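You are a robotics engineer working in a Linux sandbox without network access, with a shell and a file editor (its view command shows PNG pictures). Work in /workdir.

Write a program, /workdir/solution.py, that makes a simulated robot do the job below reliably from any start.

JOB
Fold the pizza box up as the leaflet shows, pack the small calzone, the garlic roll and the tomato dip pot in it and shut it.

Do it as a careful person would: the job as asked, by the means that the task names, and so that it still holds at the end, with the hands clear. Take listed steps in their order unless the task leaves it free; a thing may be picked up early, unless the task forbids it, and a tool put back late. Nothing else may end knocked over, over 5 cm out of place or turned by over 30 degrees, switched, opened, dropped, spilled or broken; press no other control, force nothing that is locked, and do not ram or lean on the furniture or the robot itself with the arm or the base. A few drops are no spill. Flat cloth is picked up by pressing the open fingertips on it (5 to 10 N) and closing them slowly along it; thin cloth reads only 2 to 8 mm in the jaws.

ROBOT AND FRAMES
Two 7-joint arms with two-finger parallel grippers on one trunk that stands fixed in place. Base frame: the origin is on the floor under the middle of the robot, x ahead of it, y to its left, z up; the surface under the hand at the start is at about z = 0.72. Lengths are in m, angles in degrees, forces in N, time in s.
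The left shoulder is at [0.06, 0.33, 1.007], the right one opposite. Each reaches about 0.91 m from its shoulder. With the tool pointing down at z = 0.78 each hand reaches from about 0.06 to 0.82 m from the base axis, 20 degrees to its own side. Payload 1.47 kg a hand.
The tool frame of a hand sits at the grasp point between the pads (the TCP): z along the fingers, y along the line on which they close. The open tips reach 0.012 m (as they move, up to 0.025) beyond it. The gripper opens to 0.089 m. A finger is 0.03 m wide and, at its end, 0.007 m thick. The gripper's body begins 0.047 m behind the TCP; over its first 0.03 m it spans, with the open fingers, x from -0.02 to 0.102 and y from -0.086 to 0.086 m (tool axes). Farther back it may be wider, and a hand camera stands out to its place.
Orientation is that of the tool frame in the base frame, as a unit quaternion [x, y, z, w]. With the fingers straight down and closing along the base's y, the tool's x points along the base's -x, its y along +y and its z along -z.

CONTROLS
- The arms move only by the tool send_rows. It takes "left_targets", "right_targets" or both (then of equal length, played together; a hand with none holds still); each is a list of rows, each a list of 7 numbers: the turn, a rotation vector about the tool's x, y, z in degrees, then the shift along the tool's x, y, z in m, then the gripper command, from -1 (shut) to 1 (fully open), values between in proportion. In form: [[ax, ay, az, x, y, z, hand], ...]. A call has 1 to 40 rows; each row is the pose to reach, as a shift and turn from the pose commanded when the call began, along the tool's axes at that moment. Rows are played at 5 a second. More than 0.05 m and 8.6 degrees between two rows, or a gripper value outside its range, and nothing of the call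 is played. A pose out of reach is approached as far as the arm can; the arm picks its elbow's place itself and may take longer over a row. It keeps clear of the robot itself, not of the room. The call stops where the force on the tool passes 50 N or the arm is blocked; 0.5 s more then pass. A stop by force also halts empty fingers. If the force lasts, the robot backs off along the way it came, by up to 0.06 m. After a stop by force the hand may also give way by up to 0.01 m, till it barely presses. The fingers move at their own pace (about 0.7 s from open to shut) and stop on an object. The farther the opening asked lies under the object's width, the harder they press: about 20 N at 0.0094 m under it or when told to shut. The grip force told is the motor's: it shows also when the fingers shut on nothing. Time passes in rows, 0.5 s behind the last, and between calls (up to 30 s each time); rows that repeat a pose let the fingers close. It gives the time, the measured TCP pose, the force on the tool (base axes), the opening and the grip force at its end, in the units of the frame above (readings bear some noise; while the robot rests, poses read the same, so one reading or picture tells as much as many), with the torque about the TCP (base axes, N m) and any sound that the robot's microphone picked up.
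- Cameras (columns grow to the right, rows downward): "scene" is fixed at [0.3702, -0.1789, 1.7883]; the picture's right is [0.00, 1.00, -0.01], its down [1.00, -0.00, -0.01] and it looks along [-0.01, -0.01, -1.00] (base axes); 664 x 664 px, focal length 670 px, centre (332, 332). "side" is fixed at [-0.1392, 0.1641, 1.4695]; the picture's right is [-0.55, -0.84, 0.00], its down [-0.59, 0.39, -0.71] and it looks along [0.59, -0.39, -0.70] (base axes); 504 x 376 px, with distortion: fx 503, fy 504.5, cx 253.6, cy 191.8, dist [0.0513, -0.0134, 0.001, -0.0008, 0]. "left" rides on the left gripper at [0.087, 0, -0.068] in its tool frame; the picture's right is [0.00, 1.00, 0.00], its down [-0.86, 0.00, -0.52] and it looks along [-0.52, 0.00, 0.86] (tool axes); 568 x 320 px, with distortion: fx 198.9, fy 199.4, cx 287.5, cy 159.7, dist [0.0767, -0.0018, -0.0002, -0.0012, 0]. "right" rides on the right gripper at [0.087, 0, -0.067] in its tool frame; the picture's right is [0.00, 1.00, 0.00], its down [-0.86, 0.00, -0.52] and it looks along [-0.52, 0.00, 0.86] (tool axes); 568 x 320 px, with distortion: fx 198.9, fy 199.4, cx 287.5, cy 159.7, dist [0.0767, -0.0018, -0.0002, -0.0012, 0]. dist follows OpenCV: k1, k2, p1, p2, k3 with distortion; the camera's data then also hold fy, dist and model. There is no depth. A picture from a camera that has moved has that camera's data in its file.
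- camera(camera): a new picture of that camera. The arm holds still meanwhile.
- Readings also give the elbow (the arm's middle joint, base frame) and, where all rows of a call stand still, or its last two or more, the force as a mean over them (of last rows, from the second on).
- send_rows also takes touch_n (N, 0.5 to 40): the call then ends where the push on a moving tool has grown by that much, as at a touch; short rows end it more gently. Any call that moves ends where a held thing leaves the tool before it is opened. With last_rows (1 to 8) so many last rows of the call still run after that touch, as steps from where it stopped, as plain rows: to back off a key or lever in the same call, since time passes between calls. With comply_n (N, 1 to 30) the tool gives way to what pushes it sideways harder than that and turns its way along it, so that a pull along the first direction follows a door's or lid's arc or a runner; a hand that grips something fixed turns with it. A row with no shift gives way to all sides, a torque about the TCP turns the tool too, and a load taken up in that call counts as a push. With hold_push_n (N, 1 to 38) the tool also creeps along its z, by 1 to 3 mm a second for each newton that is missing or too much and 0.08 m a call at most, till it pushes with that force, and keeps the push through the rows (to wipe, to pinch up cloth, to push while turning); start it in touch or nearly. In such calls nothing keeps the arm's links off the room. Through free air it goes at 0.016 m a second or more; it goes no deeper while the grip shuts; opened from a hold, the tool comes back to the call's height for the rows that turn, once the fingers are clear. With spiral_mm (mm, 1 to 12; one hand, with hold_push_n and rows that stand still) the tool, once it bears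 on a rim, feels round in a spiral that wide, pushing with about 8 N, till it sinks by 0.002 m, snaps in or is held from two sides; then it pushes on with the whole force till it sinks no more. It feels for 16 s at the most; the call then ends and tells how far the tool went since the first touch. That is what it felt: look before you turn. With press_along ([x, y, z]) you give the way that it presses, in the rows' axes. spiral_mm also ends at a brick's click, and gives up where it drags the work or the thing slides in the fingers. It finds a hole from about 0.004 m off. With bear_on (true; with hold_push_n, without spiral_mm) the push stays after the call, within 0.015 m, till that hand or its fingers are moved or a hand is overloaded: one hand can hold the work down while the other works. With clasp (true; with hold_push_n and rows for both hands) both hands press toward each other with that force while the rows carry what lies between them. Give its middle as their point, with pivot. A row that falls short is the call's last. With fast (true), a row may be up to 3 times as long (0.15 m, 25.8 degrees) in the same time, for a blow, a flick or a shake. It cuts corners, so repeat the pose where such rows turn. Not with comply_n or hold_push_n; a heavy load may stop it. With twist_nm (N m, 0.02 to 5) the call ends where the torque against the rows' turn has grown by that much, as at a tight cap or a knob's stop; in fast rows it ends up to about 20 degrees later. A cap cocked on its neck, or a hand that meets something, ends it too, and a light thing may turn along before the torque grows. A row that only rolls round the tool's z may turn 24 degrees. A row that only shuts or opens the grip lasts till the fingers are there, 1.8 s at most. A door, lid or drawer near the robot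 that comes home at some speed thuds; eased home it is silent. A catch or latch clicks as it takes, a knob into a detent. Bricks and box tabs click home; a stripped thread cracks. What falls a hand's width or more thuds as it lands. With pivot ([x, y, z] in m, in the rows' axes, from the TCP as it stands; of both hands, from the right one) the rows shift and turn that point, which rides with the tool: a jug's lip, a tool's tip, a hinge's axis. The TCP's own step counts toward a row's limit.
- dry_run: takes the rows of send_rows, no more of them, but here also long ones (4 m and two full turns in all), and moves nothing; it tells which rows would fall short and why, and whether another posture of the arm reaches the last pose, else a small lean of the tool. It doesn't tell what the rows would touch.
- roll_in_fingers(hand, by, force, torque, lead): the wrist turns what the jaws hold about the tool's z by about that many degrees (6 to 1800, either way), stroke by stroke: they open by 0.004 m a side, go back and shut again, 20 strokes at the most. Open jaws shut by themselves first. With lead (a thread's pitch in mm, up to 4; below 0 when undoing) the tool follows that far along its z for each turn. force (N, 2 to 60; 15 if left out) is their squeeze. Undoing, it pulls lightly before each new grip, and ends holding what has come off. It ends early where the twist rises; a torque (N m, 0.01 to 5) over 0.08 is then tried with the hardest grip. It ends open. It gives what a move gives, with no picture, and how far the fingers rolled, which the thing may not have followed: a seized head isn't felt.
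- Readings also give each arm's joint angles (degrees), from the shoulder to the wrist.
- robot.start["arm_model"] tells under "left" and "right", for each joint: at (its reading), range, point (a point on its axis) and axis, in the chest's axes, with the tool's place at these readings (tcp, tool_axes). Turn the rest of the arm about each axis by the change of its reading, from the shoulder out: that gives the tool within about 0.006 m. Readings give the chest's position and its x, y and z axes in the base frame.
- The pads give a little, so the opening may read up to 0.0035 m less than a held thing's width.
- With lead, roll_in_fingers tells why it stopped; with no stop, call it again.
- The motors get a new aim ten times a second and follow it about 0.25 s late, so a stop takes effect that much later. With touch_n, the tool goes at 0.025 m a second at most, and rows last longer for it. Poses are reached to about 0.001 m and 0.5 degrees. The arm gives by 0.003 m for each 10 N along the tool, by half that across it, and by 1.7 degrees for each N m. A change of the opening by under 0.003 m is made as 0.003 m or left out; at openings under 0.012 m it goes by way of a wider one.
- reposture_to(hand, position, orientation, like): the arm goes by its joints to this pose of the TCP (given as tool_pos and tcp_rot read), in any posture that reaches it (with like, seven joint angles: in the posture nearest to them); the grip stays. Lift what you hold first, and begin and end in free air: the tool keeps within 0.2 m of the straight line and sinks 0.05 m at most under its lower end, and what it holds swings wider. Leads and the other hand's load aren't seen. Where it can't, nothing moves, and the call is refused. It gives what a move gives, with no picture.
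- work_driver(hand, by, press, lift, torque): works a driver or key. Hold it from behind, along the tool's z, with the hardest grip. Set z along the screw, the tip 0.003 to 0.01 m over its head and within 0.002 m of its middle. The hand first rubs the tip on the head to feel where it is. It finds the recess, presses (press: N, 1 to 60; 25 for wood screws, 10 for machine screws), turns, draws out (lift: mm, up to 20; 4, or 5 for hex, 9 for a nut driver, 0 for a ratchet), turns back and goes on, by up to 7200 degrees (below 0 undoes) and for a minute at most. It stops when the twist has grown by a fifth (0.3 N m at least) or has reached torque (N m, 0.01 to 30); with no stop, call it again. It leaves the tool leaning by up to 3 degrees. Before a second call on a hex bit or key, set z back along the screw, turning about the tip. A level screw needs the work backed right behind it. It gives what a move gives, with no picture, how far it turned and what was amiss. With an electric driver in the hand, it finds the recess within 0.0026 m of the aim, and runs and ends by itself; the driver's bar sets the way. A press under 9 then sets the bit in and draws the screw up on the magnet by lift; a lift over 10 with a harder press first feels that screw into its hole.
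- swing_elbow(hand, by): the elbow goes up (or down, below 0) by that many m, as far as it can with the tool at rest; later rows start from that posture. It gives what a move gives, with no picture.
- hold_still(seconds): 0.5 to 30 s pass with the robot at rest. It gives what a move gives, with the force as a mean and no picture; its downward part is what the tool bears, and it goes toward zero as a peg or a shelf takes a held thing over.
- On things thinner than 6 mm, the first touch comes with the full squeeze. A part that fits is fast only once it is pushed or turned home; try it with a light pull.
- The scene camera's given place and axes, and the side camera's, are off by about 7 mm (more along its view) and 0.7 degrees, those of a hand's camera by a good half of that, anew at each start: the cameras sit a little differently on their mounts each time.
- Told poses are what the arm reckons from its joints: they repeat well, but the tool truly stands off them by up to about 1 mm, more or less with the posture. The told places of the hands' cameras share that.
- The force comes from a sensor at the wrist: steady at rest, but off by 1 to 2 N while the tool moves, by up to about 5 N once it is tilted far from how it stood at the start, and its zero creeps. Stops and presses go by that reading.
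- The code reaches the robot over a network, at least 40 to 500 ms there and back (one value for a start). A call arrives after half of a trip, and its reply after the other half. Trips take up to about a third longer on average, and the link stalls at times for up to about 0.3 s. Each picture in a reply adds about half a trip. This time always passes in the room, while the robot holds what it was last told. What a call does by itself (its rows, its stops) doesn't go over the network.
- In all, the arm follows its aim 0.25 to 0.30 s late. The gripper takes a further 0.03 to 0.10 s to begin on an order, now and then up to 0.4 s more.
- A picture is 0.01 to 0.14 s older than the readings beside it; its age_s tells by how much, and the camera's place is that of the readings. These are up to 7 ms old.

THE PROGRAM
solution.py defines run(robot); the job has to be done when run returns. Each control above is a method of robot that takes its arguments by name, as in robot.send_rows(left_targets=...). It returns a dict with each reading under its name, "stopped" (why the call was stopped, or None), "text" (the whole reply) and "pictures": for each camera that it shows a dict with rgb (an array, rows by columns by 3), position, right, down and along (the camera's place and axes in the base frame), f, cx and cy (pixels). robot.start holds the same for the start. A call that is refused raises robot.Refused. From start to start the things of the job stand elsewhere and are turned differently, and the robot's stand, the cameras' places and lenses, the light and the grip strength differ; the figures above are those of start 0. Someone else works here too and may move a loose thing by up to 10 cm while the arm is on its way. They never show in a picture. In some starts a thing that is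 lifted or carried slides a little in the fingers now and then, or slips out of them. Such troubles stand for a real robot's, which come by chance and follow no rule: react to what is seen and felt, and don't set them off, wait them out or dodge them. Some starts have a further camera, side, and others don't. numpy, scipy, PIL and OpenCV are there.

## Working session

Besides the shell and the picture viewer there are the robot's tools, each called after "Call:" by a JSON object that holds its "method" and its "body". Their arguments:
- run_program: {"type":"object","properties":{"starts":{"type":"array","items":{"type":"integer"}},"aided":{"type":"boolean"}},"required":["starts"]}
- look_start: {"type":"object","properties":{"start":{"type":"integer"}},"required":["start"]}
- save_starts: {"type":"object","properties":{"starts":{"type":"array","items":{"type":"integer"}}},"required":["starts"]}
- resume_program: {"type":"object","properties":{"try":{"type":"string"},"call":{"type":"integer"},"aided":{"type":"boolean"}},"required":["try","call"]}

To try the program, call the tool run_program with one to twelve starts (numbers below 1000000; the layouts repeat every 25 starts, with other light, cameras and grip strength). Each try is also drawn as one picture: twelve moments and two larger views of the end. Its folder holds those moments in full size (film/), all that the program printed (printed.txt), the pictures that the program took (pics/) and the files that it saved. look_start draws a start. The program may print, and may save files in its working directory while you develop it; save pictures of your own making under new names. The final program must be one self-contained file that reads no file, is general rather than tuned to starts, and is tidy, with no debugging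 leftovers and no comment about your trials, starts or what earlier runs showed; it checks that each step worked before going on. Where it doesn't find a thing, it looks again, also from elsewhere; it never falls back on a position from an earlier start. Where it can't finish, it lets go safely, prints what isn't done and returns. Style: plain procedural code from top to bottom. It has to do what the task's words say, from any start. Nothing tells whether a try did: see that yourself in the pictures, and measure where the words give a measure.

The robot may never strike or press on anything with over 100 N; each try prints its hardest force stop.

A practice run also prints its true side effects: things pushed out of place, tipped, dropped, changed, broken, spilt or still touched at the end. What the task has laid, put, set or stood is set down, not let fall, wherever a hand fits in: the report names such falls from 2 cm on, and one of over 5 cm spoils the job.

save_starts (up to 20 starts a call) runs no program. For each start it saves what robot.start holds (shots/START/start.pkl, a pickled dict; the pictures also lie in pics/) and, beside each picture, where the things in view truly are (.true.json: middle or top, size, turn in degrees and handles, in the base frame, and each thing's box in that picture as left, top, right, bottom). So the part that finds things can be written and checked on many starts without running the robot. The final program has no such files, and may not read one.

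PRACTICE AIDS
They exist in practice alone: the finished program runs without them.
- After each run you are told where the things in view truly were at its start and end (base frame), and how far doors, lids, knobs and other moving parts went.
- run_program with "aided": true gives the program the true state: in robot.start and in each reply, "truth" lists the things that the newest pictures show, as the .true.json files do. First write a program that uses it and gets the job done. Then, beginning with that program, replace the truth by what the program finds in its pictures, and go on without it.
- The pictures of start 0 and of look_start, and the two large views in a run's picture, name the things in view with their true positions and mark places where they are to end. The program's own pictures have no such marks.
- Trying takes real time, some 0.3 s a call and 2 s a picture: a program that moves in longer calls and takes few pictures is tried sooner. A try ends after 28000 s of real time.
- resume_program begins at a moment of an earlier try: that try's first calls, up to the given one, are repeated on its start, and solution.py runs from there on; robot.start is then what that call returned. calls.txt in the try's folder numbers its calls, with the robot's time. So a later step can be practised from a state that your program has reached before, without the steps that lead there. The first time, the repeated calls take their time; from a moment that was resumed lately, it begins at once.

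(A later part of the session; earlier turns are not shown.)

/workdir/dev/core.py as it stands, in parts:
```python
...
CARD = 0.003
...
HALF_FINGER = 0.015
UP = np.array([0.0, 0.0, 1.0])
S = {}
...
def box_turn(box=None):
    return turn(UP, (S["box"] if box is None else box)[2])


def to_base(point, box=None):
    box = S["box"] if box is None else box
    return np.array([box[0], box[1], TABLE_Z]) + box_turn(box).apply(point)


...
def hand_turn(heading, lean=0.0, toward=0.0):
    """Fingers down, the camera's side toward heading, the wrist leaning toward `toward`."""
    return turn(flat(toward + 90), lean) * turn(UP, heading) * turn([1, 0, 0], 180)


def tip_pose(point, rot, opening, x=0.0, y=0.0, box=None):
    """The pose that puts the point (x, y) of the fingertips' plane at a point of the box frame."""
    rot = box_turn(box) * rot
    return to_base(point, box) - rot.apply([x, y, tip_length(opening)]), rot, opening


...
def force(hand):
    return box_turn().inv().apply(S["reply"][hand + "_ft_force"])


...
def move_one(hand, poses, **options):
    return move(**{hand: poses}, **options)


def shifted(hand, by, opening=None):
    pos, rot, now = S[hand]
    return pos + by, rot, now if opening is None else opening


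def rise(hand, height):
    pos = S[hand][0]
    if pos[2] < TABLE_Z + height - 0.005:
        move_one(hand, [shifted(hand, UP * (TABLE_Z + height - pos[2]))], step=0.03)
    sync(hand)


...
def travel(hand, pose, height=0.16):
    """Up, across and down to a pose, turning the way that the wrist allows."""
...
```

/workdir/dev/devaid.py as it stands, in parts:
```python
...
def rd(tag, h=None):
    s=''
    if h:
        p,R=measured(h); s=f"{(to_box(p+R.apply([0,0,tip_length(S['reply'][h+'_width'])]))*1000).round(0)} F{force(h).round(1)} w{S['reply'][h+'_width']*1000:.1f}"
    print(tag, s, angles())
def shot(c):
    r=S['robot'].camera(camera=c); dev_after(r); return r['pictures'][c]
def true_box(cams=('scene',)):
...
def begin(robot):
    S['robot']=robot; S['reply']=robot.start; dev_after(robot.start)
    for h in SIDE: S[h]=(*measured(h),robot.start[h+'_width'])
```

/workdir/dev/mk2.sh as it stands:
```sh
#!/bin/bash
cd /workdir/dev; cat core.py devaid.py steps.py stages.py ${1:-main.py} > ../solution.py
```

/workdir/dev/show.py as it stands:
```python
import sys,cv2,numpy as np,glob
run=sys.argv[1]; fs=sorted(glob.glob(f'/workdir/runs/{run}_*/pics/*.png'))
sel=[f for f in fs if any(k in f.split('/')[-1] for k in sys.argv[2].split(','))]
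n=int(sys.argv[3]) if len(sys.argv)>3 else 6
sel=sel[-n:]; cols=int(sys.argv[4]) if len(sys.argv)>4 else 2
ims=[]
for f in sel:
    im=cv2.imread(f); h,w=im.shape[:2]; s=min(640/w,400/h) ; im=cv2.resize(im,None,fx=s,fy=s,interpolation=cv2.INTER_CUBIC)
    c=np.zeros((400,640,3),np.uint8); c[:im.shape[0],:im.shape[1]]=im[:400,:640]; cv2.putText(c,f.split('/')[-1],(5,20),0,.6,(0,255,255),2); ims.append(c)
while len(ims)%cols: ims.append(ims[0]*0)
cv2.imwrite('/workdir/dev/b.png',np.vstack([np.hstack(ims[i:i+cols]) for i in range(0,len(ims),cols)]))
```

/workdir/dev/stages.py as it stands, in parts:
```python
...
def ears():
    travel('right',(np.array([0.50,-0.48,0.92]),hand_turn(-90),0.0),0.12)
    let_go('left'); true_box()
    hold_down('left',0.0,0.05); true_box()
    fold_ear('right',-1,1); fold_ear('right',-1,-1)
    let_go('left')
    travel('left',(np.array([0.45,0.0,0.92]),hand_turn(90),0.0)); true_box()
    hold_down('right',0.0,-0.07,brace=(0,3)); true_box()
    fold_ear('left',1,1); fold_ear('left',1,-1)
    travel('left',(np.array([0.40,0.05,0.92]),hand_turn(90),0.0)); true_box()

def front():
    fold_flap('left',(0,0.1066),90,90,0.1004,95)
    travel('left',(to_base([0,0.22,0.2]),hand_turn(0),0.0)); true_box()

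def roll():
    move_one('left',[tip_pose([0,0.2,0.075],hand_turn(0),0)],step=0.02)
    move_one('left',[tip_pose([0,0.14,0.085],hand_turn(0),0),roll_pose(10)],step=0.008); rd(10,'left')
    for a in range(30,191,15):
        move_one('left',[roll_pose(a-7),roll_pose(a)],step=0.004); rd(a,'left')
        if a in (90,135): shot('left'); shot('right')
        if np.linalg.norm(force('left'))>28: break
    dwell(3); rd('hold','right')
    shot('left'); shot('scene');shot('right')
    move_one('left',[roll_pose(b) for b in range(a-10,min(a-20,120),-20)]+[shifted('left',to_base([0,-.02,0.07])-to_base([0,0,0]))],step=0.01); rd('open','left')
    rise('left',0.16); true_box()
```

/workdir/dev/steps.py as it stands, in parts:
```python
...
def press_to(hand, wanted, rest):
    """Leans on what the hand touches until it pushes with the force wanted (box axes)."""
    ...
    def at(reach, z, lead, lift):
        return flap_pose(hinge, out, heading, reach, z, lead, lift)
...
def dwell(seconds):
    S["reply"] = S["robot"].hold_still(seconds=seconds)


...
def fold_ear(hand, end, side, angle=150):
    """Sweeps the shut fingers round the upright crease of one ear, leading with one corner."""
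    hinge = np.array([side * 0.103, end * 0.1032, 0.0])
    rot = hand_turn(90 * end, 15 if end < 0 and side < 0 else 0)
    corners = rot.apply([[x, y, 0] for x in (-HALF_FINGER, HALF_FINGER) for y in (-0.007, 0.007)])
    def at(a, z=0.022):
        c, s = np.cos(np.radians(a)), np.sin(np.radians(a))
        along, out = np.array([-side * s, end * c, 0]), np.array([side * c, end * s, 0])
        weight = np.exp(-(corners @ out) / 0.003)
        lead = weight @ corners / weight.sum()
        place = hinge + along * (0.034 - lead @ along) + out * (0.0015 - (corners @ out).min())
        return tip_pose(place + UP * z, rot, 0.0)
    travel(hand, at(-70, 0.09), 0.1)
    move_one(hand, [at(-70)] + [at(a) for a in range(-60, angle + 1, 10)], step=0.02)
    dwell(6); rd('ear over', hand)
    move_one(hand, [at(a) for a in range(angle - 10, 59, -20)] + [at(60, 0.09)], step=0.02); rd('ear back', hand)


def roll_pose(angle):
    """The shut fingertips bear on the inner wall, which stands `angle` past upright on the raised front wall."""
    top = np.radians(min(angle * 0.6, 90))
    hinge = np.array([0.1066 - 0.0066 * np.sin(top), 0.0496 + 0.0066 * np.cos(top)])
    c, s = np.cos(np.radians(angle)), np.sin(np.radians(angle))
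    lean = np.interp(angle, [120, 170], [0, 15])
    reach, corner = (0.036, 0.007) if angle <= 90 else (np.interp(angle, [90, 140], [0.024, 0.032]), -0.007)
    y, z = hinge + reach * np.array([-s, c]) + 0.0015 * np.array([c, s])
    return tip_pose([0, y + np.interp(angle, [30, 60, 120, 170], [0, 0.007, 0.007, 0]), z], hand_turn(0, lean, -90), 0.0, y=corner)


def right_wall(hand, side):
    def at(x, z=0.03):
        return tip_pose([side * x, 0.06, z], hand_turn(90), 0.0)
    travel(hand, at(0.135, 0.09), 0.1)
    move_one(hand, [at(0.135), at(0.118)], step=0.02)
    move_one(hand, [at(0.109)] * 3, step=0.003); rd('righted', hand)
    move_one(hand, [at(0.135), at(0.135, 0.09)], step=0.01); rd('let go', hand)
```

```bash
cd /workdir; head -42 runs/027_start0/printed.txt | cut -c1-130; grep camera runs/027_start0/calls.txt | tr '\n' ';'
```

```text
box [  0.404  -0.229 -14.299] 
slid [-62.  94.   3.] F[2.4 2.8 9.8] w0.0 
slid [  97. -271.    3.] F[-4.8 -1.5 10.3] w0.0 
box [ 0.389 -0.248 -0.178] 
held [36. -3. 10.] F[ 1.  -0.6 19.4] w0.0 
box [ 0.389 -0.249 -0.276] 
card -0.0007 [-138.    2.    3.] F[-1.9  0.1  5.3] w50.8 
down [-174.    1.    0.] F[-0.3 -0.7  2.2] w50.5 
edge -0.0022 [-166.    2.    0.] F[-8.3 -0.3  4. ] w50.5 
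swap [-166.   -0.    3.] F[-11.1  -0.3   4.1] w50.5 Rside=5
arc [-147.    1.   32.] F[-8.8  1.   0.8] w50.0 Rside=48
over [-81.   1.  16.] F[-7.1  0.4  9.8] w51.3 Rbackear=-31 Rfrontear=-31 Rside=149
back [-140.    0.   35.] F[-0.4 -0.3  0.7] w50.5 Rbackear=-38 Rfrontear=-38 Rside=93
box [ 0.39  -0.248  0.276] 
held [-34.  -4.  10.] F[-5.2 -0.3 18.8] w0.0 
box [ 0.391 -0.25   0.134] 
card -0.0005 [138.  -1.   3.] F[-0.1  0.   2.2] w50.5 
down [174.  -1.   1.] F[0.  0.3 2.5] w50.5 
edge -0.0016 [165.  -1.   1.] F[ 7.8  0.7 -0.1] w50.0 
swap [165.   0.   3.] F[ 7.9  1.  -1.4] w50.0 Lside=6
arc [146.  -1.  32.] F[ 6.3  0.3 -0.4] w50.0 Lside=50
over [81. -0. 18.] F[ 1.4 -0.1 11.8] w51.6 Lbackear=-19 Lfrontear=-19 Lside=144
back [139.  -0.  36.] F[-0.3  0.2  0.7] w50.5 Lbackear=-31 Lfrontear=-31 Lside=91
box [ 0.389 -0.249 -0.14 ] 
held [ 0. 36. 10.] F[-3.3  1.3 18.3] w0.0 
box [ 0.389 -0.25  -0.276] 
ear over [ 77. -90.  22.] F[-0.7 -0.4  0.3] w0.0 Lbackear=148 Lside=84
ear back [  81. -138.   90.] F[-0.3 -0.3  0.5] w0.0 Lbackear=86
ear over [-78. -90.  23.] F[-1.8 -1.2  0.7] w0.0 frontwall=1 Rbackear=-1 Rside=120
ear back [ -80. -137.   91.] F[ 0.  -0.2  0.2] w0.0 Rside=93
box [ 0.401 -0.245  8.025] 
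held [  0. -57.  10.] F[-2.  -2.5 19.5] w0.0 
box [ 0.401 -0.245  8.152] 
ear over [77. 90. 22.] F[-0.4  1.   0.5] w0.0 Lfrontear=149
ear back [ 81. 138.  90.] F[-0.   0.4  0.1] w0.0 Lfrontear=87
ear over [-78.  89.  21.] F[0.6 0.7 0.5] w0.0 frontwall=-0 Rfrontear=153 Rside=84
ear back [-80. 137.  90.] F[0.1 0.6 0.2] w0.0 Rfrontear=89
box [ 0.401 -0.245  8.15 ] 
card -0.0004 [  1. 195.   3.] F[-0.5  0.9  3.4] w50.0 
down [  1. 231.   1.] F[0.5 0.4 0.9] w50.0 
edge -0.0008 [  2. 224.  -0.] F[0.  8.7 4.4] w50.0 
swap [ -1. 224.   2.] F[0.8 8.3 2.8] w50.0 frontwall=2
1 0.1 s camera;9 19.9 s camera;24 39.1 s camera;46 90.7 s camera;58 105.6 s camera;77 144.5 s camera;86 153.8 s camera;99 196.9 s camera;108 211.4 s camera;119 247.9 s camera;135 278.7 s camera;143 290.9 s camera;144 290.9 s camera;148 295.1 s camera;149 295.2 s camera;154 302.0 s camera;155 302.1 s camera;156 302.2 s camera;159 305.9 s camera;
```

```bash
cd /workdir/dev
python3 - <<'EOF'
s=open('steps.py').read()
s=s.replace("rot = hand_turn(90 * end, 15 if end < 0 and side < 0 else 0)\n","rot = hand_turn(0, 22 if end < 0 else 10, 90 * end)\n")
s=s.replace("def at(a, z=0.022):","def at(a, z=0.009):").replace("(0.034 - lead @ along)","(0.039 - lead @ along)")
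s=s.replace('''    travel(hand, at(-70, 0.09), 0.1)
    move_one(hand, [at(-70)] + [at(a) for a in range(-60, angle + 1, 10)], step=0.02)''','''    travel(hand, at(-90, 0.08), 0.1)
    move_one(hand, [at(-90)] + [at(a) for a in range(-75, 31, 15)], step=0.02); rd('ear 30',hand)
    move_one(hand, [at(a) for a in range(40, angle + 1, 10)], step=0.02)''')
open('steps.py','w').write(s)
s=open('stages.py').read()
s=s.replace("hand_turn(-90),0.0),0.12)","hand_turn(0),0.0),0.12)").replace("[0.45,0.0,0.92]),hand_turn(90)","[0.45,0.0,0.92]),hand_turn(0)")
s=s[:s.index('def roll')]+'''def roll():
    move_one('left',[tip_pose([0,0.2,0.075],hand_turn(0),0)],step=0.02)
    move_one('left',[tip_pose([0,0.14,0.085],hand_turn(0),0),roll_pose(10)],step=0.008); rd(10,'left')
    for a in range(30,181,15):
        move_one('left',[roll_pose(a-7),roll_pose(a)],step=0.004); rd(a,'left')
        if np.linalg.norm(force('left'))>28: break
    for i in range(10):
        move_one('left',[shifted('left',box_turn().apply([0,0.002,-0.0005]))]*2); rd('push','left')
        if np.linalg.norm(force('left'))>20: break
    dwell(3); rd('hold','right')
    shot('left'); shot('scene');shot('right')
    move_one('left',[roll_pose(b) for b in range(a-10,min(a-20,120),-20)]+[shifted('left',to_base([0,-.04,0.07])-to_base([0,0,0]))],step=0.01); rd('open','left')
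    rise('left',0.16); true_box()
'''
open('stages.py','w').write(s)
EOF
cat > main.py <<'EOF'

def run(robot):
    begin(robot); true_box()
    S['left','above']=shifted('left',UP*0.004)
    ears(); front(); roll()
EOF
./mk2.sh; sed -n 70,78p ../runs/027_start0/calls.txt
```

```text
70 131.0 s hold_still
71 133.5 s hold_still
72 136.9 s send_rows
73 138.3 s send_rows
74 141.5 s send_rows
75 143.1 s send_rows
76 144.3 s send_rows
77 144.5 s camera
78 145.5 s send_rows
```

Call:
{"method": "resume_program", "body": {"try": "027_start0", "call": 72, "aided": true}}

```text
start 0: the program ran to its end; ended at 312 s after 97 calls; force stops 0; side effects: pizza box is still touched; picture: runs/028_start0/film.png
truly, at the start (base frame, m): pizza box middle [0.404, -0.229, 0.721], turned 166.0 degrees; small calzone middle [0.524, 0.097, 0.748], turned -84.0 degrees; pizza box inside top [0.404, -0.231, 0.723], turned 166.0 degrees; garlic roll middle [0.405, 0.086, 0.748], turned 96.0 degrees; tomato dip pot middle [0.323, 0.078, 0.748], turned -84.0 degrees; pizza box left side middle [0.526, -0.26, 0.721], turned to 0.0 degrees (shut 90.0, open 0.0); serving board middle [0.44, 0.089, 0.726], turned -84.0 degrees; box leaflet middle [0.797, -0.219, 0.853], turned -76.0 degrees; pizza box left back ear middle [0.494, -0.387, 0.721], turned to 0.0 degrees (shut 90.0, open 0.0); pizza box left front ear middle [0.559, -0.132, 0.721], turned to -0.0 degrees (shut 90.0, open 0.0); pizza box inner wall middle [0.45, -0.05, 0.721], turned to 0.0 degrees (shut 90.0, open 0.0); pizza box back wall middle [0.372, -0.356, 0.721], turned to 0.0 degrees (shut 90.0, open 0.0); pizza box wall top middle [0.444, -0.076, 0.721], turned to -0.0 degrees (shut 90.0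, open 0.0); pizza box front wall middle [0.437, -0.103, 0.721], turned to -0.0 degrees (shut 90.0, open 0.0); pizza box right front ear middle [0.316, -0.07, 0.721], turned to -0.0 degrees (shut 90.0, open 0.0); pizza box left lid wing middle [0.453, -0.51, 0.721], turned to 0.0 degrees (shut 90.0, open 0.0)
truly, at the end (base frame, m): pizza box middle [0.388, -0.238, 0.721], turned 180.0 degrees; small calzone middle [0.524, 0.097, 0.748], turned -84.0 degrees; pizza box inside top [0.388, -0.24, 0.723], turned 180.0 degrees; garlic roll middle [0.405, 0.086, 0.748], turned 96.0 degrees; tomato dip pot middle [0.323, 0.078, 0.748], turned -84.0 degrees; pizza box back wall middle [0.388, -0.369, 0.722], turned to 0.2 degrees (shut 90.0, open 0.0); pizza box left back ear middle [0.462, -0.342, 0.745], turned to 88.6 degrees (shut 90.0, open 0.0); pizza box right back ear middle [0.313, -0.342, 0.745], turned to 88.6 degrees (shut 90.0, open 0.0); pizza box inner wall middle [0.388, -0.124, 0.78], turned to 34.9 degrees (shut 90.0, open 0.0); pizza box left side middle [0.489, -0.238, 0.746], turned to 90.5 degrees (shut 90.0, open 0.0); pizza box right side middle [0.286, -0.238, 0.746], turned to 90.1 degrees (shut 90.0, open 0.0); pizza box wall top middle [0.388, -0.103, 0.763], turned to 56.6 degrees (shut 90.0, open 0.0); pizza box front wall middle [0.388, -0.117, 0.741], turned to 52.2 degrees (shut 90.0, open 0.0); pizza box left front ear middle [0.46, -0.134, 0.745], turned to 88.6 degrees (shut 90.0, open 0.0); pizza box right front ear middle [0.316, -0.134, 0.745], turned to 88.3 degrees (shut 90.0, open 0.0); pizza box lid middle [0.388, -0.495, 0.722], turned to -0.2 degrees (shut 90.0, open 0.0)
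truly, parts that move: pizza box left side turns from 90 (shut) to 0 (open) degrees: 0 at the start, 0 to 156.1 on the way, 90.5 at the end; pizza box left back ear turns from 90 (shut) to 0 (open) degrees: 0 at the start, -63 to 151.4 on the way, 88.6 at the end; pizza box left front ear turns from 90 (shut) to 0 (open) degrees: -0 at the start, -63.1 to 150.7 on the way, 88.6 at the end; pizza box inner wall turns from 90 (shut) to 0 (open) degrees: 0 at the start, 0 to 62 on the way, 34.9 at the end; pizza box back wall turns from 90 (shut) to 0 (open) degrees: 0 at the start, 0 to 0.2 on the way, 0.2 at the end; pizza box wall top turns from 90 (shut) to 0 (open) degrees: -0 at the start, -0 to 98.4 on the way, 56.6 at the end; pizza box front wall turns from 90 (shut) to 0 (open) degrees: -0 at the start, -0 to 90.6 on the way, 52.2 at the end; pizza box right front ear turns from 90 (shut) to 0 (open) degrees: -0 at the start, -70.3 to 150.3 on the way, 88.3 at the end
 F[-0.4  0.2  0.2] w0.0 Rbackear=89
box [ 0.39  -0.246 -0.367] 
held [  1. -57.  10.] F[ 0.3 -1.2 20.2] w0.0 
box [ 0.39  -0.245 -0.276] 
ear 30 [101. 143.  10.] F[-0.   0.2 -0.2] w0.0 Lfrontear=26
ear over [67. 76.  9.] F[-1.3  0.3  0.2] w0.0 Lfrontear=150 Lside=87
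ear back [ 85. 131.  91.] F[-0.7 -0.   0. ] w0.0 Lfrontear=89
ear 30 [-100.  144.    9.] F[-1.2  0.2  0.6] w0.0 Rfrontear=28
ear over [-67.  76.   9.] F[-0.3  0.3  0.3] w0.0 Rfrontear=150 Rside=89
ear back [-85. 131.  90.] F[-0.9 -0.   0. ] w0.0 Rfrontear=88
box [ 0.39  -0.245 -0.276] 
card -0.0003 [  1. 196.   3.] F[-0.1  0.5  3.2] w50.0 
down [  1. 231.   1.] F[0.1 0.  0.7] w50.0 
edge -0.0025 [  2. 223.   0.] F[-0.6  9.   3.2] w50.0 
swap [ -1. 223.   3.] F[-0.6 10.5  4.3] w50.0 frontwall=2
arc [  0. 179.  76.] F[-1.   4.1  2.2] w50.0 frontwall=44 innerwall=10 walltop=11
over [  0. 113.  89.] F[ 0.3  2.1 -0.1] w50.0 frontwall=90 innerwall=6 Lfrontear=90 Rfrontear=90 walltop=7
back [ -0. 177.  77.] F[0.1 0.8 0.3] w49.7 frontwall=55 innerwall=2 Lfrontear=89 Rfrontear=88 walltop=2
box [ 0.389 -0.246 -0.135] frontwall=50
10 [  0. 107.  96.] F[-0.4  1.   6.3] w0.0 frontwall=72 innerwall=13 walltop=28
30 [ 0. 94. 90.] F[-0.2  1.2  3.3] w0.0 frontwall=90 innerwall=7 Lfrontear=90 Rfrontear=90 walltop=19
45 [ 1. 88. 86.] F[-0.3  0.7  5.7] w0.0 innerwall=11 walltop=25
60 [ 1. 83. 80.] F[-0.3 -0.8  7.4] w0.0 innerwall=14 Lfrontear=91 walltop=32
75 [ 1. 79. 69.] F[-0.5  0.6  5.4] w0.0 Lfrontear=92 walltop=48
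90 [ 1. 76. 59.] F[ 0.3 -0.8  5.1] w0.0 walltop=65
105 [ 1. 74. 50.] F[-1.   1.8  5.6] w0.0 Lfrontear=94 Lside=88 walltop=80
120 [ 1. 73. 43.] F[0.2 1.6 6.2] w0.0 Lside=90 Rside=90 walltop=95
135 [ 1. 72. 35.] F[0.2 0.2 8.4] w0.0 innerwall=23 Lfrontear=93 walltop=98
150 [ 1. 74. 27.] F[ 0.6 -2.1  6.8] w0.0 innerwall=39 Lfrontear=92
165 [ 1. 78. 23.] F[ 2.5 -6.2  5.8] w0.0 innerwall=49 Lfrontear=91
180 [ 0. 83. 22.] F[ 2.  -7.9  6. ] w0.0 innerwall=59 Lfrontear=90
push [ 0. 84. 22.] F[ 1.6 -9.4  6.8] w0.0 frontwall=89 innerwall=60
push [-0. 86. 23.] F[  1.9 -10.6   6.9] w0.0 innerwall=62 walltop=97
push [-1. 88. 23.] F[  1.5 -10.5   7.5] w0.0 
push [-1. 88. 23.] F[  2.6 -13.5   7.5] w0.0 
push [-1. 89. 23.] F[  2.3 -14.8   8.8] w0.0 
push [-1. 90. 23.] F[  1.7 -15.5   9.8] w0.0 
push [-1. 90. 23.] F[  2.2 -18.1   8.6] w0.0 
hold [ -0. -51.  10.] F[ 0.3  8.1 19.8] w0.0 
open [ 0. 65. 82.] F[ 1.2  0.5 -0.7] w0.0 frontwall=52 innerwall=35 Lfrontear=89 Rfrontear=88 walltop=57
box [ 0.388 -0.238  0.   ]
```

```bash
cd /workdir
python3 dev/show.py 028 left,right 2; grep camera runs/028_start0/calls.txt | tr '\n' ';'
```

```text
1 0.1 s camera;9 19.9 s camera;24 39.1 s camera;46 90.7 s camera;58 105.6 s camera;73 137.0 s camera;78 142.6 s camera;88 152.9 s camera;103 195.3 s camera;112 207.5 s camera;125 246.8 s camera;142 278.2 s camera;164 308.2 s camera;165 308.3 s camera;166 308.3 s camera;169 312.2 s camera;
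```

View /workdir/dev/b.png

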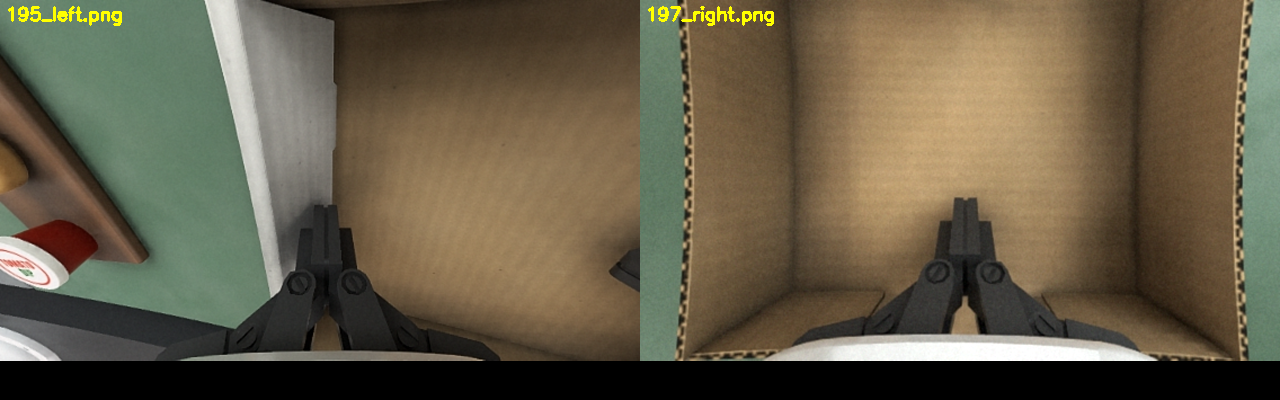

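```bash
cd /workdir/dev; sed -n 139,143p ../runs/028_start0/calls.txt; python3 - <<'EOF'
s=open('steps.py').read()
s=s.replace("np.interp(angle, [90, 140], [0.024, 0.032])","np.interp(angle, [90, 140], [0.026, 0.042])")
s=s.replace("lean = np.interp(angle, [120, 170], [0, 15])","lean = np.interp(angle, [110, 160], [0, 20])")
open('steps.py','w').write(s)
EOF
cat > main.py <<'EOF'

def run(robot):
    begin(robot); true_box()
    press_to('right',[0,-4,-30],np.zeros(3)); rd('hold','right')
    move_one('left',[tip_pose([0,0.2,0.075],hand_turn(0),0)],step=0.02)
    move_one('left',[tip_pose([0,0.15,0.075],hand_turn(0),0),tip_pose([0,0.125,0.085],hand_turn(0),0),roll_pose(10)],step=0.008); rd(10,'left')
    for a in range(30,166,15):
        move_one('left',[roll_pose(a-7),roll_pose(a)],step=0.004); rd(a,'left')
    for i in range(18):
        move_one('left',[shifted('left',box_turn().apply([0,0.002,0.0004]))]*2); rd('push','left')
        if np.linalg.norm(force('left'))>30: break
    dwell(3); rd('hold','right'); rd('hold','left')
    shot('left'); shot('scene');shot('right')
    move_one('left',[roll_pose(b) for b in (160,140,120)]+[shifted('left',to_base([0,-.05,0.08])-to_base([0,0,0]))],step=0.01); rd('open','left')
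    rise('left',0.16); true_box()
EOF
./mk2.sh
```

```text
139 273.8 s send_rows
140 275.0 s send_rows
141 278.2 s send_rows
142 278.2 s camera
143 280.1 s send_rows
```

Call:
{"method": "resume_program", "body": {"try": "028_start0", "call": 141, "aided": true}}

```text
start 0: the program ran to its end; ended at 328 s after 41 calls; force stops 0; side effects: pizza box is still touched; picture: runs/029_start0/film.png
truly, at the start (base frame, m): pizza box middle [0.404, -0.229, 0.721], turned 166.0 degrees; small calzone middle [0.524, 0.097, 0.748], turned -84.0 degrees; pizza box inside top [0.404, -0.231, 0.723], turned 166.0 degrees; garlic roll middle [0.405, 0.086, 0.748], turned 96.0 degrees; tomato dip pot middle [0.323, 0.078, 0.748], turned -84.0 degrees; pizza box left side middle [0.526, -0.26, 0.721], turned to 0.0 degrees (shut 90.0, open 0.0); serving board middle [0.44, 0.089, 0.726], turned -84.0 degrees; box leaflet middle [0.797, -0.219, 0.853], turned -76.0 degrees; pizza box left back ear middle [0.494, -0.387, 0.721], turned to 0.0 degrees (shut 90.0, open 0.0); pizza box left front ear middle [0.559, -0.132, 0.721], turned to -0.0 degrees (shut 90.0, open 0.0); pizza box inner wall middle [0.45, -0.05, 0.721], turned to 0.0 degrees (shut 90.0, open 0.0); pizza box back wall middle [0.372, -0.356, 0.721], turned to 0.0 degrees (shut 90.0, open 0.0); pizza box wall top middle [0.444, -0.076, 0.721], turned to -0.0 degrees (shut 90.0, open 0.0); pizza box front wall middle [0.437, -0.103, 0.721], turned to -0.0 degrees (shut 90.0, open 0.0); pizza box right front ear middle [0.316, -0.07, 0.721], turned to -0.0 degrees (shut 90.0, open 0.0); pizza box left lid wing middle [0.453, -0.51, 0.721], turned to 0.0 degrees (shut 90.0, open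 0.0)
truly, at the end (base frame, m): pizza box middle [0.388, -0.234, 0.721], turned -180.0 degrees; small calzone middle [0.524, 0.097, 0.748], turned -84.0 degrees; pizza box inside top [0.388, -0.236, 0.723], turned -180.0 degrees; garlic roll middle [0.405, 0.086, 0.748], turned 96.0 degrees; tomato dip pot middle [0.323, 0.078, 0.748], turned -84.0 degrees; pizza box back wall middle [0.388, -0.365, 0.721], turned to 0.2 degrees (shut 90.0, open 0.0); pizza box left back ear middle [0.463, -0.338, 0.745], turned to 88.4 degrees (shut 90.0, open 0.0); pizza box right back ear middle [0.314, -0.338, 0.745], turned to 88.5 degrees (shut 90.0, open 0.0); pizza box inner wall middle [0.388, -0.12, 0.779], turned to 37.1 degrees (shut 90.0, open 0.0); pizza box left side middle [0.489, -0.234, 0.746], turned to 90.5 degrees (shut 90.0, open 0.0); pizza box right side middle [0.287, -0.234, 0.746], turned to 90.0 degrees (shut 90.0, open 0.0); pizza box wall top middle [0.388, -0.099, 0.763], turned to 56.3 degrees (shut 90.0, open 0.0); pizza box front wall middle [0.388, -0.112, 0.741], turned to 52.2 degrees (shut 90.0, open 0.0); pizza box right front ear middle [0.316, -0.13, 0.746], turned to 88.3 degrees (shut 90.0, open 0.0); pizza box lid middle [0.389, -0.49, 0.722], turned to -0.2 degrees (shut 90.0, open 0.0); pizza box left lid wing middle [0.505, -0.493, 0.722], turned to 0.1 degrees (shut 90.0, open 0.0)
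truly, parts that move: pizza box left side turns from 90 (shut) to 0 (open) degrees: 0 at the start, 0 to 90.8 on the way, 90.5 at the end; pizza box left back ear turns from 90 (shut) to 0 (open) degrees: 0 at the start, -31.4 to 151.4 on the way, 88.4 at the end; pizza box left front ear turns from 90 (shut) to 0 (open) degrees: -0 at the start, -31.4 to 150.7 on the way, 89.5 at the end; pizza box inner wall turns from 90 (shut) to 0 (open) degrees: 0 at the start, 0 to 65.5 on the way, 37.1 at the end; pizza box back wall turns from 90 (shut) to 0 (open) degrees: 0 at the start, 0 to 0.4 on the way, 0.2 at the end; pizza box wall top turns from 90 (shut) to 0 (open) degrees: -0 at the start, -0 to 98.3 on the way, 56.3 at the end; pizza box front wall turns from 90 (shut) to 0 (open) degrees: -0 at the start, -0 to 90.6 on the way, 52.2 at the end; pizza box right front ear turns from 90 (shut) to 0 (open) degrees: -0 at the start, -38.3 to 150.3 on the way, 88.3 at the end
box [ 0.389 -0.246 -0.135] frontwall=50 innerwall=1 Lbackear=89 Lfrontear=89 Lside=86 Rbackear=89 Rfrontear=88 Rside=88 walltop=1
hold [  1. -58.  10.] F[-0.7  3.2 30.9] w0.0 
10 [ -0. 108.  92.] F[0.7 1.3 1.3] w0.0 frontwall=82 innerwall=10 walltop=15
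30 [-0. 94. 90.] F[0.6 1.1 3.6] w0.0 frontwall=90 Lfrontear=90 Rfrontear=90
45 [-0. 88. 86.] F[-0.6  0.1  6.1] w0.0 innerwall=15 walltop=21
60 [-0. 83. 80.] F[-0.6 -0.5  7.2] w0.0 innerwall=19 walltop=28
75 [-0. 80. 69.] F[0.2 0.2 5.8] w0.0 Lfrontear=92 walltop=43
90 [-0. 76. 59.] F[ 1.1 -1.1  5.4] w0.0 Lfrontear=93 walltop=60
105 [-0. 70. 49.] F[0.3 2.6 5.3] w0.0 Lfrontear=94 Lside=88 walltop=78
120 [-1. 67. 38.] F[0.6 0.3 4.9] w0.0 Lside=90 Rside=90 walltop=95
135 [-1. 66. 27.] F[ 0.5 -0.3  5.9] w0.0 innerwall=29 Lfrontear=93 walltop=98
150 [-1. 70. 16.] F[ 0.9 -1.7  4. ] w0.0 innerwall=46 Lfrontear=92
165 [-1. 77. 11.] F[ 2.2 -4.5  3.8] w0.0 innerwall=58 Lfrontear=91
push [-1. 78. 11.] F[ 2.9 -7.7  3.2] w0.0 innerwall=60 Lfrontear=90
push [-1. 79. 11.] F[ 3.8 -9.2  0.7] w0.0 frontwall=89 innerwall=62 walltop=97
push [-1. 79. 11.] F[  4.5 -13.1  -0.6] w0.0 
push [-2. 80. 12.] F[  4.  -14.   -0.8] w0.0 
push [-2. 81. 13.] F[  3.8 -14.5  -0.8] w0.0 
push [-3. 83. 14.] F[  2.8 -15.4   0.4] w0.0 
push [-3. 84. 15.] F[  2.7 -16.1   0.3] w0.0 
push [-4. 85. 15.] F[  2.5 -18.4  -0.5] w0.0 
push [-4. 87. 16.] F[  2.2 -18.3  -0.2] w0.0 innerwall=63
push [-5. 88. 16.] F[  3.2 -21.5  -0.8] w0.0 
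push [-5. 89. 17.] F[  2.2 -21.6  -1.2] w0.0 walltop=96
push [-5. 90. 18.] F[  2.  -22.9  -0.4] w0.0 
push [-5. 92. 19.] F[  1.8 -21.5   0.7] w0.0 
push [-5. 92. 19.] F[  2.8 -24.3  -0.4] w0.0 innerwall=64
push [-5. 94. 20.] F[  2.9 -25.3  -0.3] w0.0 
push [-6. 96. 20.] F[  2.9 -25.7  -0.2] w0.0 
push [-6. 97. 20.] F[  2.2 -27.2  -0.9] w0.0 
push [ -6. 100.  21.] F[  1.5 -24.8   1.4] w0.0 innerwall=65 walltop=95
hold [ -1. -49.  10.] F[-0.5 16.4 30.4] w0.0 
hold [ -6. 100.  21.] F[  1.4 -23.8   2. ] w0.0 
open [ 1. 68. 94.] F[ 1.8  0.8 -0.1] w0.0 frontwall=52 innerwall=37 Rfrontear=88 walltop=56
box [ 0.388 -0.234  0.   ]
```

```bash
cd /workdir/dev
python3 - <<'EOF'
s=open('steps.py').read()
a=s.index('def roll_pose'); b=s.index('def right_wall')
s=s[:a]+'''def roll_pose(angle):
    """The shut fingertips bear on the inner wall, which stands `angle` past upright on the raised front wall."""
    top = np.radians(min(angle * 0.6, 90))
    hinge = np.array([0.1066 - 0.0066 * np.sin(top), 0.0496 + 0.0066 * np.cos(top)])
    c, s = np.cos(np.radians(angle)), np.sin(np.radians(angle))
    twist = np.interp(angle, [105, 150], [0, 90])
    depth = 0.007 * np.cos(np.radians(twist)) + HALF_FINGER * np.sin(np.radians(twist))
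    reach, depth = (0.036, -depth) if angle <= 90 else (np.interp(angle, [90, 120, 155], [0.026, 0.036, 0.047]), depth)
    y, z = hinge + reach * np.array([-s, c]) + 0.0015 * np.array([c, s])
    y += np.interp(angle, [30, 60, 120, 160], [0, 0.007, 0.007, 0])
    return tip_pose([0, y - depth, max(z, CARD + 0.0015)], hand_turn(twist), 0.0)


'''+s[b:]
open('steps.py','w').write(s)
EOF
cat > main.py <<'EOF'

def run(robot):
    begin(robot); true_box()
    press_to('right',[0,-5,-36],np.zeros(3)); rd('hold','right')
    move_one('left',[tip_pose([0,0.2,0.075],hand_turn(0),0)],step=0.02)
    move_one('left',[tip_pose([0,0.15,0.075],hand_turn(0),0),tip_pose([0,0.125,0.085],hand_turn(0),0),roll_pose(10)],step=0.008); rd(10,'left')
    move_one('left',[roll_pose(a) for a in range(15,106,6)],step=0.004); rd(105,'left')
    for a in range(120,166,15):
        move_one('left',[roll_pose(a-7),roll_pose(a)],step=0.004); rd(a,'left')
    for i in range(16):
        move_one('left',[shifted('left',box_turn().apply([0,0.003,0.0]))]*2); rd('push','left')
        if np.linalg.norm(force('left'))>36: break
    dwell(3); rd('hold','right'); rd('hold','left')
    shot('left'); shot('scene');shot('right')
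    move_one('left',[roll_pose(160),shifted('left',to_base([0,-.06,0.0])-to_base([0,0,0])),shifted('left',to_base([0,-.06,0.08])-to_base([0,0,0]))],step=0.01); rd('open','left')
    rise('left',0.16); true_box()
EOF
./mk2.sh
```

```text
(no output)
```

Call:
{"method": "resume_program", "body": {"try": "028_start0", "call": 141, "aided": true}}

```text
start 0: the program ran to its end; ended at 323 s after 34 calls; force stops 0; side effects: pizza box is still touched; picture: runs/030_start0/film.png
truly, at the start (base frame, m): pizza box middle [0.404, -0.229, 0.721], turned 166.0 degrees; small calzone middle [0.524, 0.097, 0.748], turned -84.0 degrees; pizza box inside top [0.404, -0.231, 0.723], turned 166.0 degrees; garlic roll middle [0.405, 0.086, 0.748], turned 96.0 degrees; tomato dip pot middle [0.323, 0.078, 0.748], turned -84.0 degrees; pizza box left side middle [0.526, -0.26, 0.721], turned to 0.0 degrees (shut 90.0, open 0.0); serving board middle [0.44, 0.089, 0.726], turned -84.0 degrees; box leaflet middle [0.797, -0.219, 0.853], turned -76.0 degrees; pizza box left back ear middle [0.494, -0.387, 0.721], turned to 0.0 degrees (shut 90.0, open 0.0); pizza box left front ear middle [0.559, -0.132, 0.721], turned to -0.0 degrees (shut 90.0, open 0.0); pizza box inner wall middle [0.45, -0.05, 0.721], turned to 0.0 degrees (shut 90.0, open 0.0); pizza box back wall middle [0.372, -0.356, 0.721], turned to 0.0 degrees (shut 90.0, open 0.0); pizza box wall top middle [0.444, -0.076, 0.721], turned to -0.0 degrees (shut 90.0, open 0.0); pizza box front wall middle [0.437, -0.103, 0.721], turned to -0.0 degrees (shut 90.0, open 0.0); pizza box right front ear middle [0.316, -0.07, 0.721], turned to -0.0 degrees (shut 90.0, open 0.0); pizza box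 left lid wing middle [0.453, -0.51, 0.721], turned to 0.0 degrees (shut 90.0, open 0.0)
truly, at the end (base frame, m): pizza box middle [0.388, -0.237, 0.721], turned 180.0 degrees; small calzone middle [0.524, 0.097, 0.748], turned -84.0 degrees; pizza box inside top [0.387, -0.239, 0.723], turned 180.0 degrees; garlic roll middle [0.405, 0.086, 0.748], turned 96.0 degrees; tomato dip pot middle [0.323, 0.078, 0.748], turned -84.0 degrees; pizza box back wall middle [0.387, -0.368, 0.721], turned to 0.3 degrees (shut 90.0, open 0.0); pizza box left back ear middle [0.461, -0.341, 0.745], turned to 88.5 degrees (shut 90.0, open 0.0); pizza box right back ear middle [0.312, -0.34, 0.745], turned to 88.6 degrees (shut 90.0, open 0.0); pizza box wall top middle [0.388, -0.133, 0.77], turned to 80.9 degrees (shut 90.0, open 0.0); pizza box left side middle [0.489, -0.238, 0.746], turned to 90.4 degrees (shut 90.0, open 0.0); pizza box right side middle [0.286, -0.236, 0.746], turned to 90.0 degrees (shut 90.0, open 0.0); pizza box inner wall middle [0.388, -0.137, 0.747], turned to 98.1 degrees (shut 90.0, open 0.0); pizza box front wall middle [0.388, -0.13, 0.746], turned to 89.5 degrees (shut 90.0, open 0.0); pizza box left front ear middle [0.46, -0.134, 0.745], turned to 89.6 degrees (shut 90.0, open 0.0); pizza box right front ear middle [0.316, -0.133, 0.746], turned to 89.6 degrees (shut 90.0, open 0.0); pizza box lid middle [0.386, -0.493, 0.722], turned to -0.3 degrees (shut 90.0, open 0.0)
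truly, parts that move: pizza box left side turns from 90 (shut) to 0 (open) degrees: 0 at the start, 0 to 90.5 on the way, 90.4 at the end; pizza box left back ear turns from 90 (shut) to 0 (open) degrees: 0 at the start, 0 to 88.6 on the way, 88.5 at the end; pizza box left front ear turns from 90 (shut) to 0 (open) degrees: -0 at the start, -0 to 94.3 on the way, 89.6 at the end; pizza box inner wall turns from 90 (shut) to 0 (open) degrees: 0 at the start, 0 to 108.9 on the way, 98.1 at the end; pizza box back wall turns from 90 (shut) to 0 (open) degrees: 0 at the start, 0 to 0.5 on the way, 0.3 at the end; pizza box wall top turns from 90 (shut) to 0 (open) degrees: -0 at the start, -0 to 98 on the way, 80.9 at the end; pizza box front wall turns from 90 (shut) to 0 (open) degrees: -0 at the start, -0 to 90.6 on the way, 89.5 at the end; pizza box right front ear turns from 90 (shut) to 0 (open) degrees: -0 at the start, -0 to 91 on the way, 89.6 at the end
box [ 0.389 -0.246 -0.135] frontwall=50 innerwall=1 Lbackear=89 Lfrontear=89 Lside=86 Rbackear=89 Rfrontear=88 Rside=88 walltop=1
hold [  1. -58.  10.] F[-0.4  3.1 36.6] w0.0 
10 [ -0. 108.  92.] F[1.2 1.3 1.5] w0.0 frontwall=82 innerwall=10 walltop=14
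105 [ 0. 70. 49.] F[-0.3  2.6  4.9] w0.0 frontwall=91 innerwall=16 Lfrontear=94 Lside=88 Rfrontear=91 walltop=79
120 [ 1. 60. 39.] F[ 1.5 -0.7  4.3] w0.0 Lside=90 Rside=90 walltop=94
135 [ 2. 56. 28.] F[ 2.1 -2.1  4.9] w0.0 innerwall=28 Lfrontear=93 Rfrontear=90 walltop=98
150 [-0. 60. 14.] F[ 1.  -2.   3.8] w0.0 innerwall=48 Lfrontear=92
165 [-1. 66.  9.] F[ 0.1 -4.8  3.3] w0.0 innerwall=58 Lfrontear=91
push [-1. 68.  9.] F[ 0.5 -6.7  3. ] w0.0 frontwall=89 innerwall=62 Lfrontear=90 walltop=97
push [-1. 68.  9.] F[  2.1 -10.7   0.3] w0.0 
push [-1. 69. 10.] F[  2.8 -15.1   0. ] w0.0 innerwall=63
push [-2. 70. 11.] F[  1.4 -17.2   0.6] w0.0 walltop=96
push [-2. 73. 12.] F[  0.6 -14.9   3.2] w0.0 innerwall=65 walltop=95
push [-3. 74. 12.] F[  0.8 -19.    2.2] w0.0 
push [-3. 76. 13.] F[  1.2 -20.5   1.2] w0.0 innerwall=68 walltop=93
push [-3. 79. 14.] F[ -0.2 -18.3   4. ] w0.0 innerwall=77 walltop=86
push [-4. 81. 14.] F[  1.3 -21.8   2.9] w0.0 innerwall=84 walltop=82
push [-3. 82. 15.] F[  0.1 -22.7   3.5] w0.0 innerwall=89 walltop=79
push [-4. 85. 15.] F[  0.1 -23.5   2.9] w0.0 innerwall=96 walltop=74
push [-4. 88. 15.] F[  0.6 -24.2   3.2] w0.0 innerwall=104 walltop=71
push [-4. 90. 14.] F[  1.1 -26.4   1.8] w0.0 frontwall=90 innerwall=108
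push [-5. 92. 14.] F[  0.6 -27.7   1.7] w0.0 
push [-5. 94. 14.] F[  0.6 -30.4   0.3] w0.0 
push [-5. 97. 14.] F[ -0.5 -28.6   2.3] w0.0 walltop=70
hold [ -2. -49.  10.] F[-0.1 18.7 34.2] w0.0 
hold [-5. 98. 14.] F[  0.4 -29.1   1.2] w0.0 
   ! heard: click, click
open [ 0. 59. 84.] F[-0.2  0.2  0.3] w0.0 innerwall=98 walltop=81
box [ 0.388 -0.237 -0.417]
```

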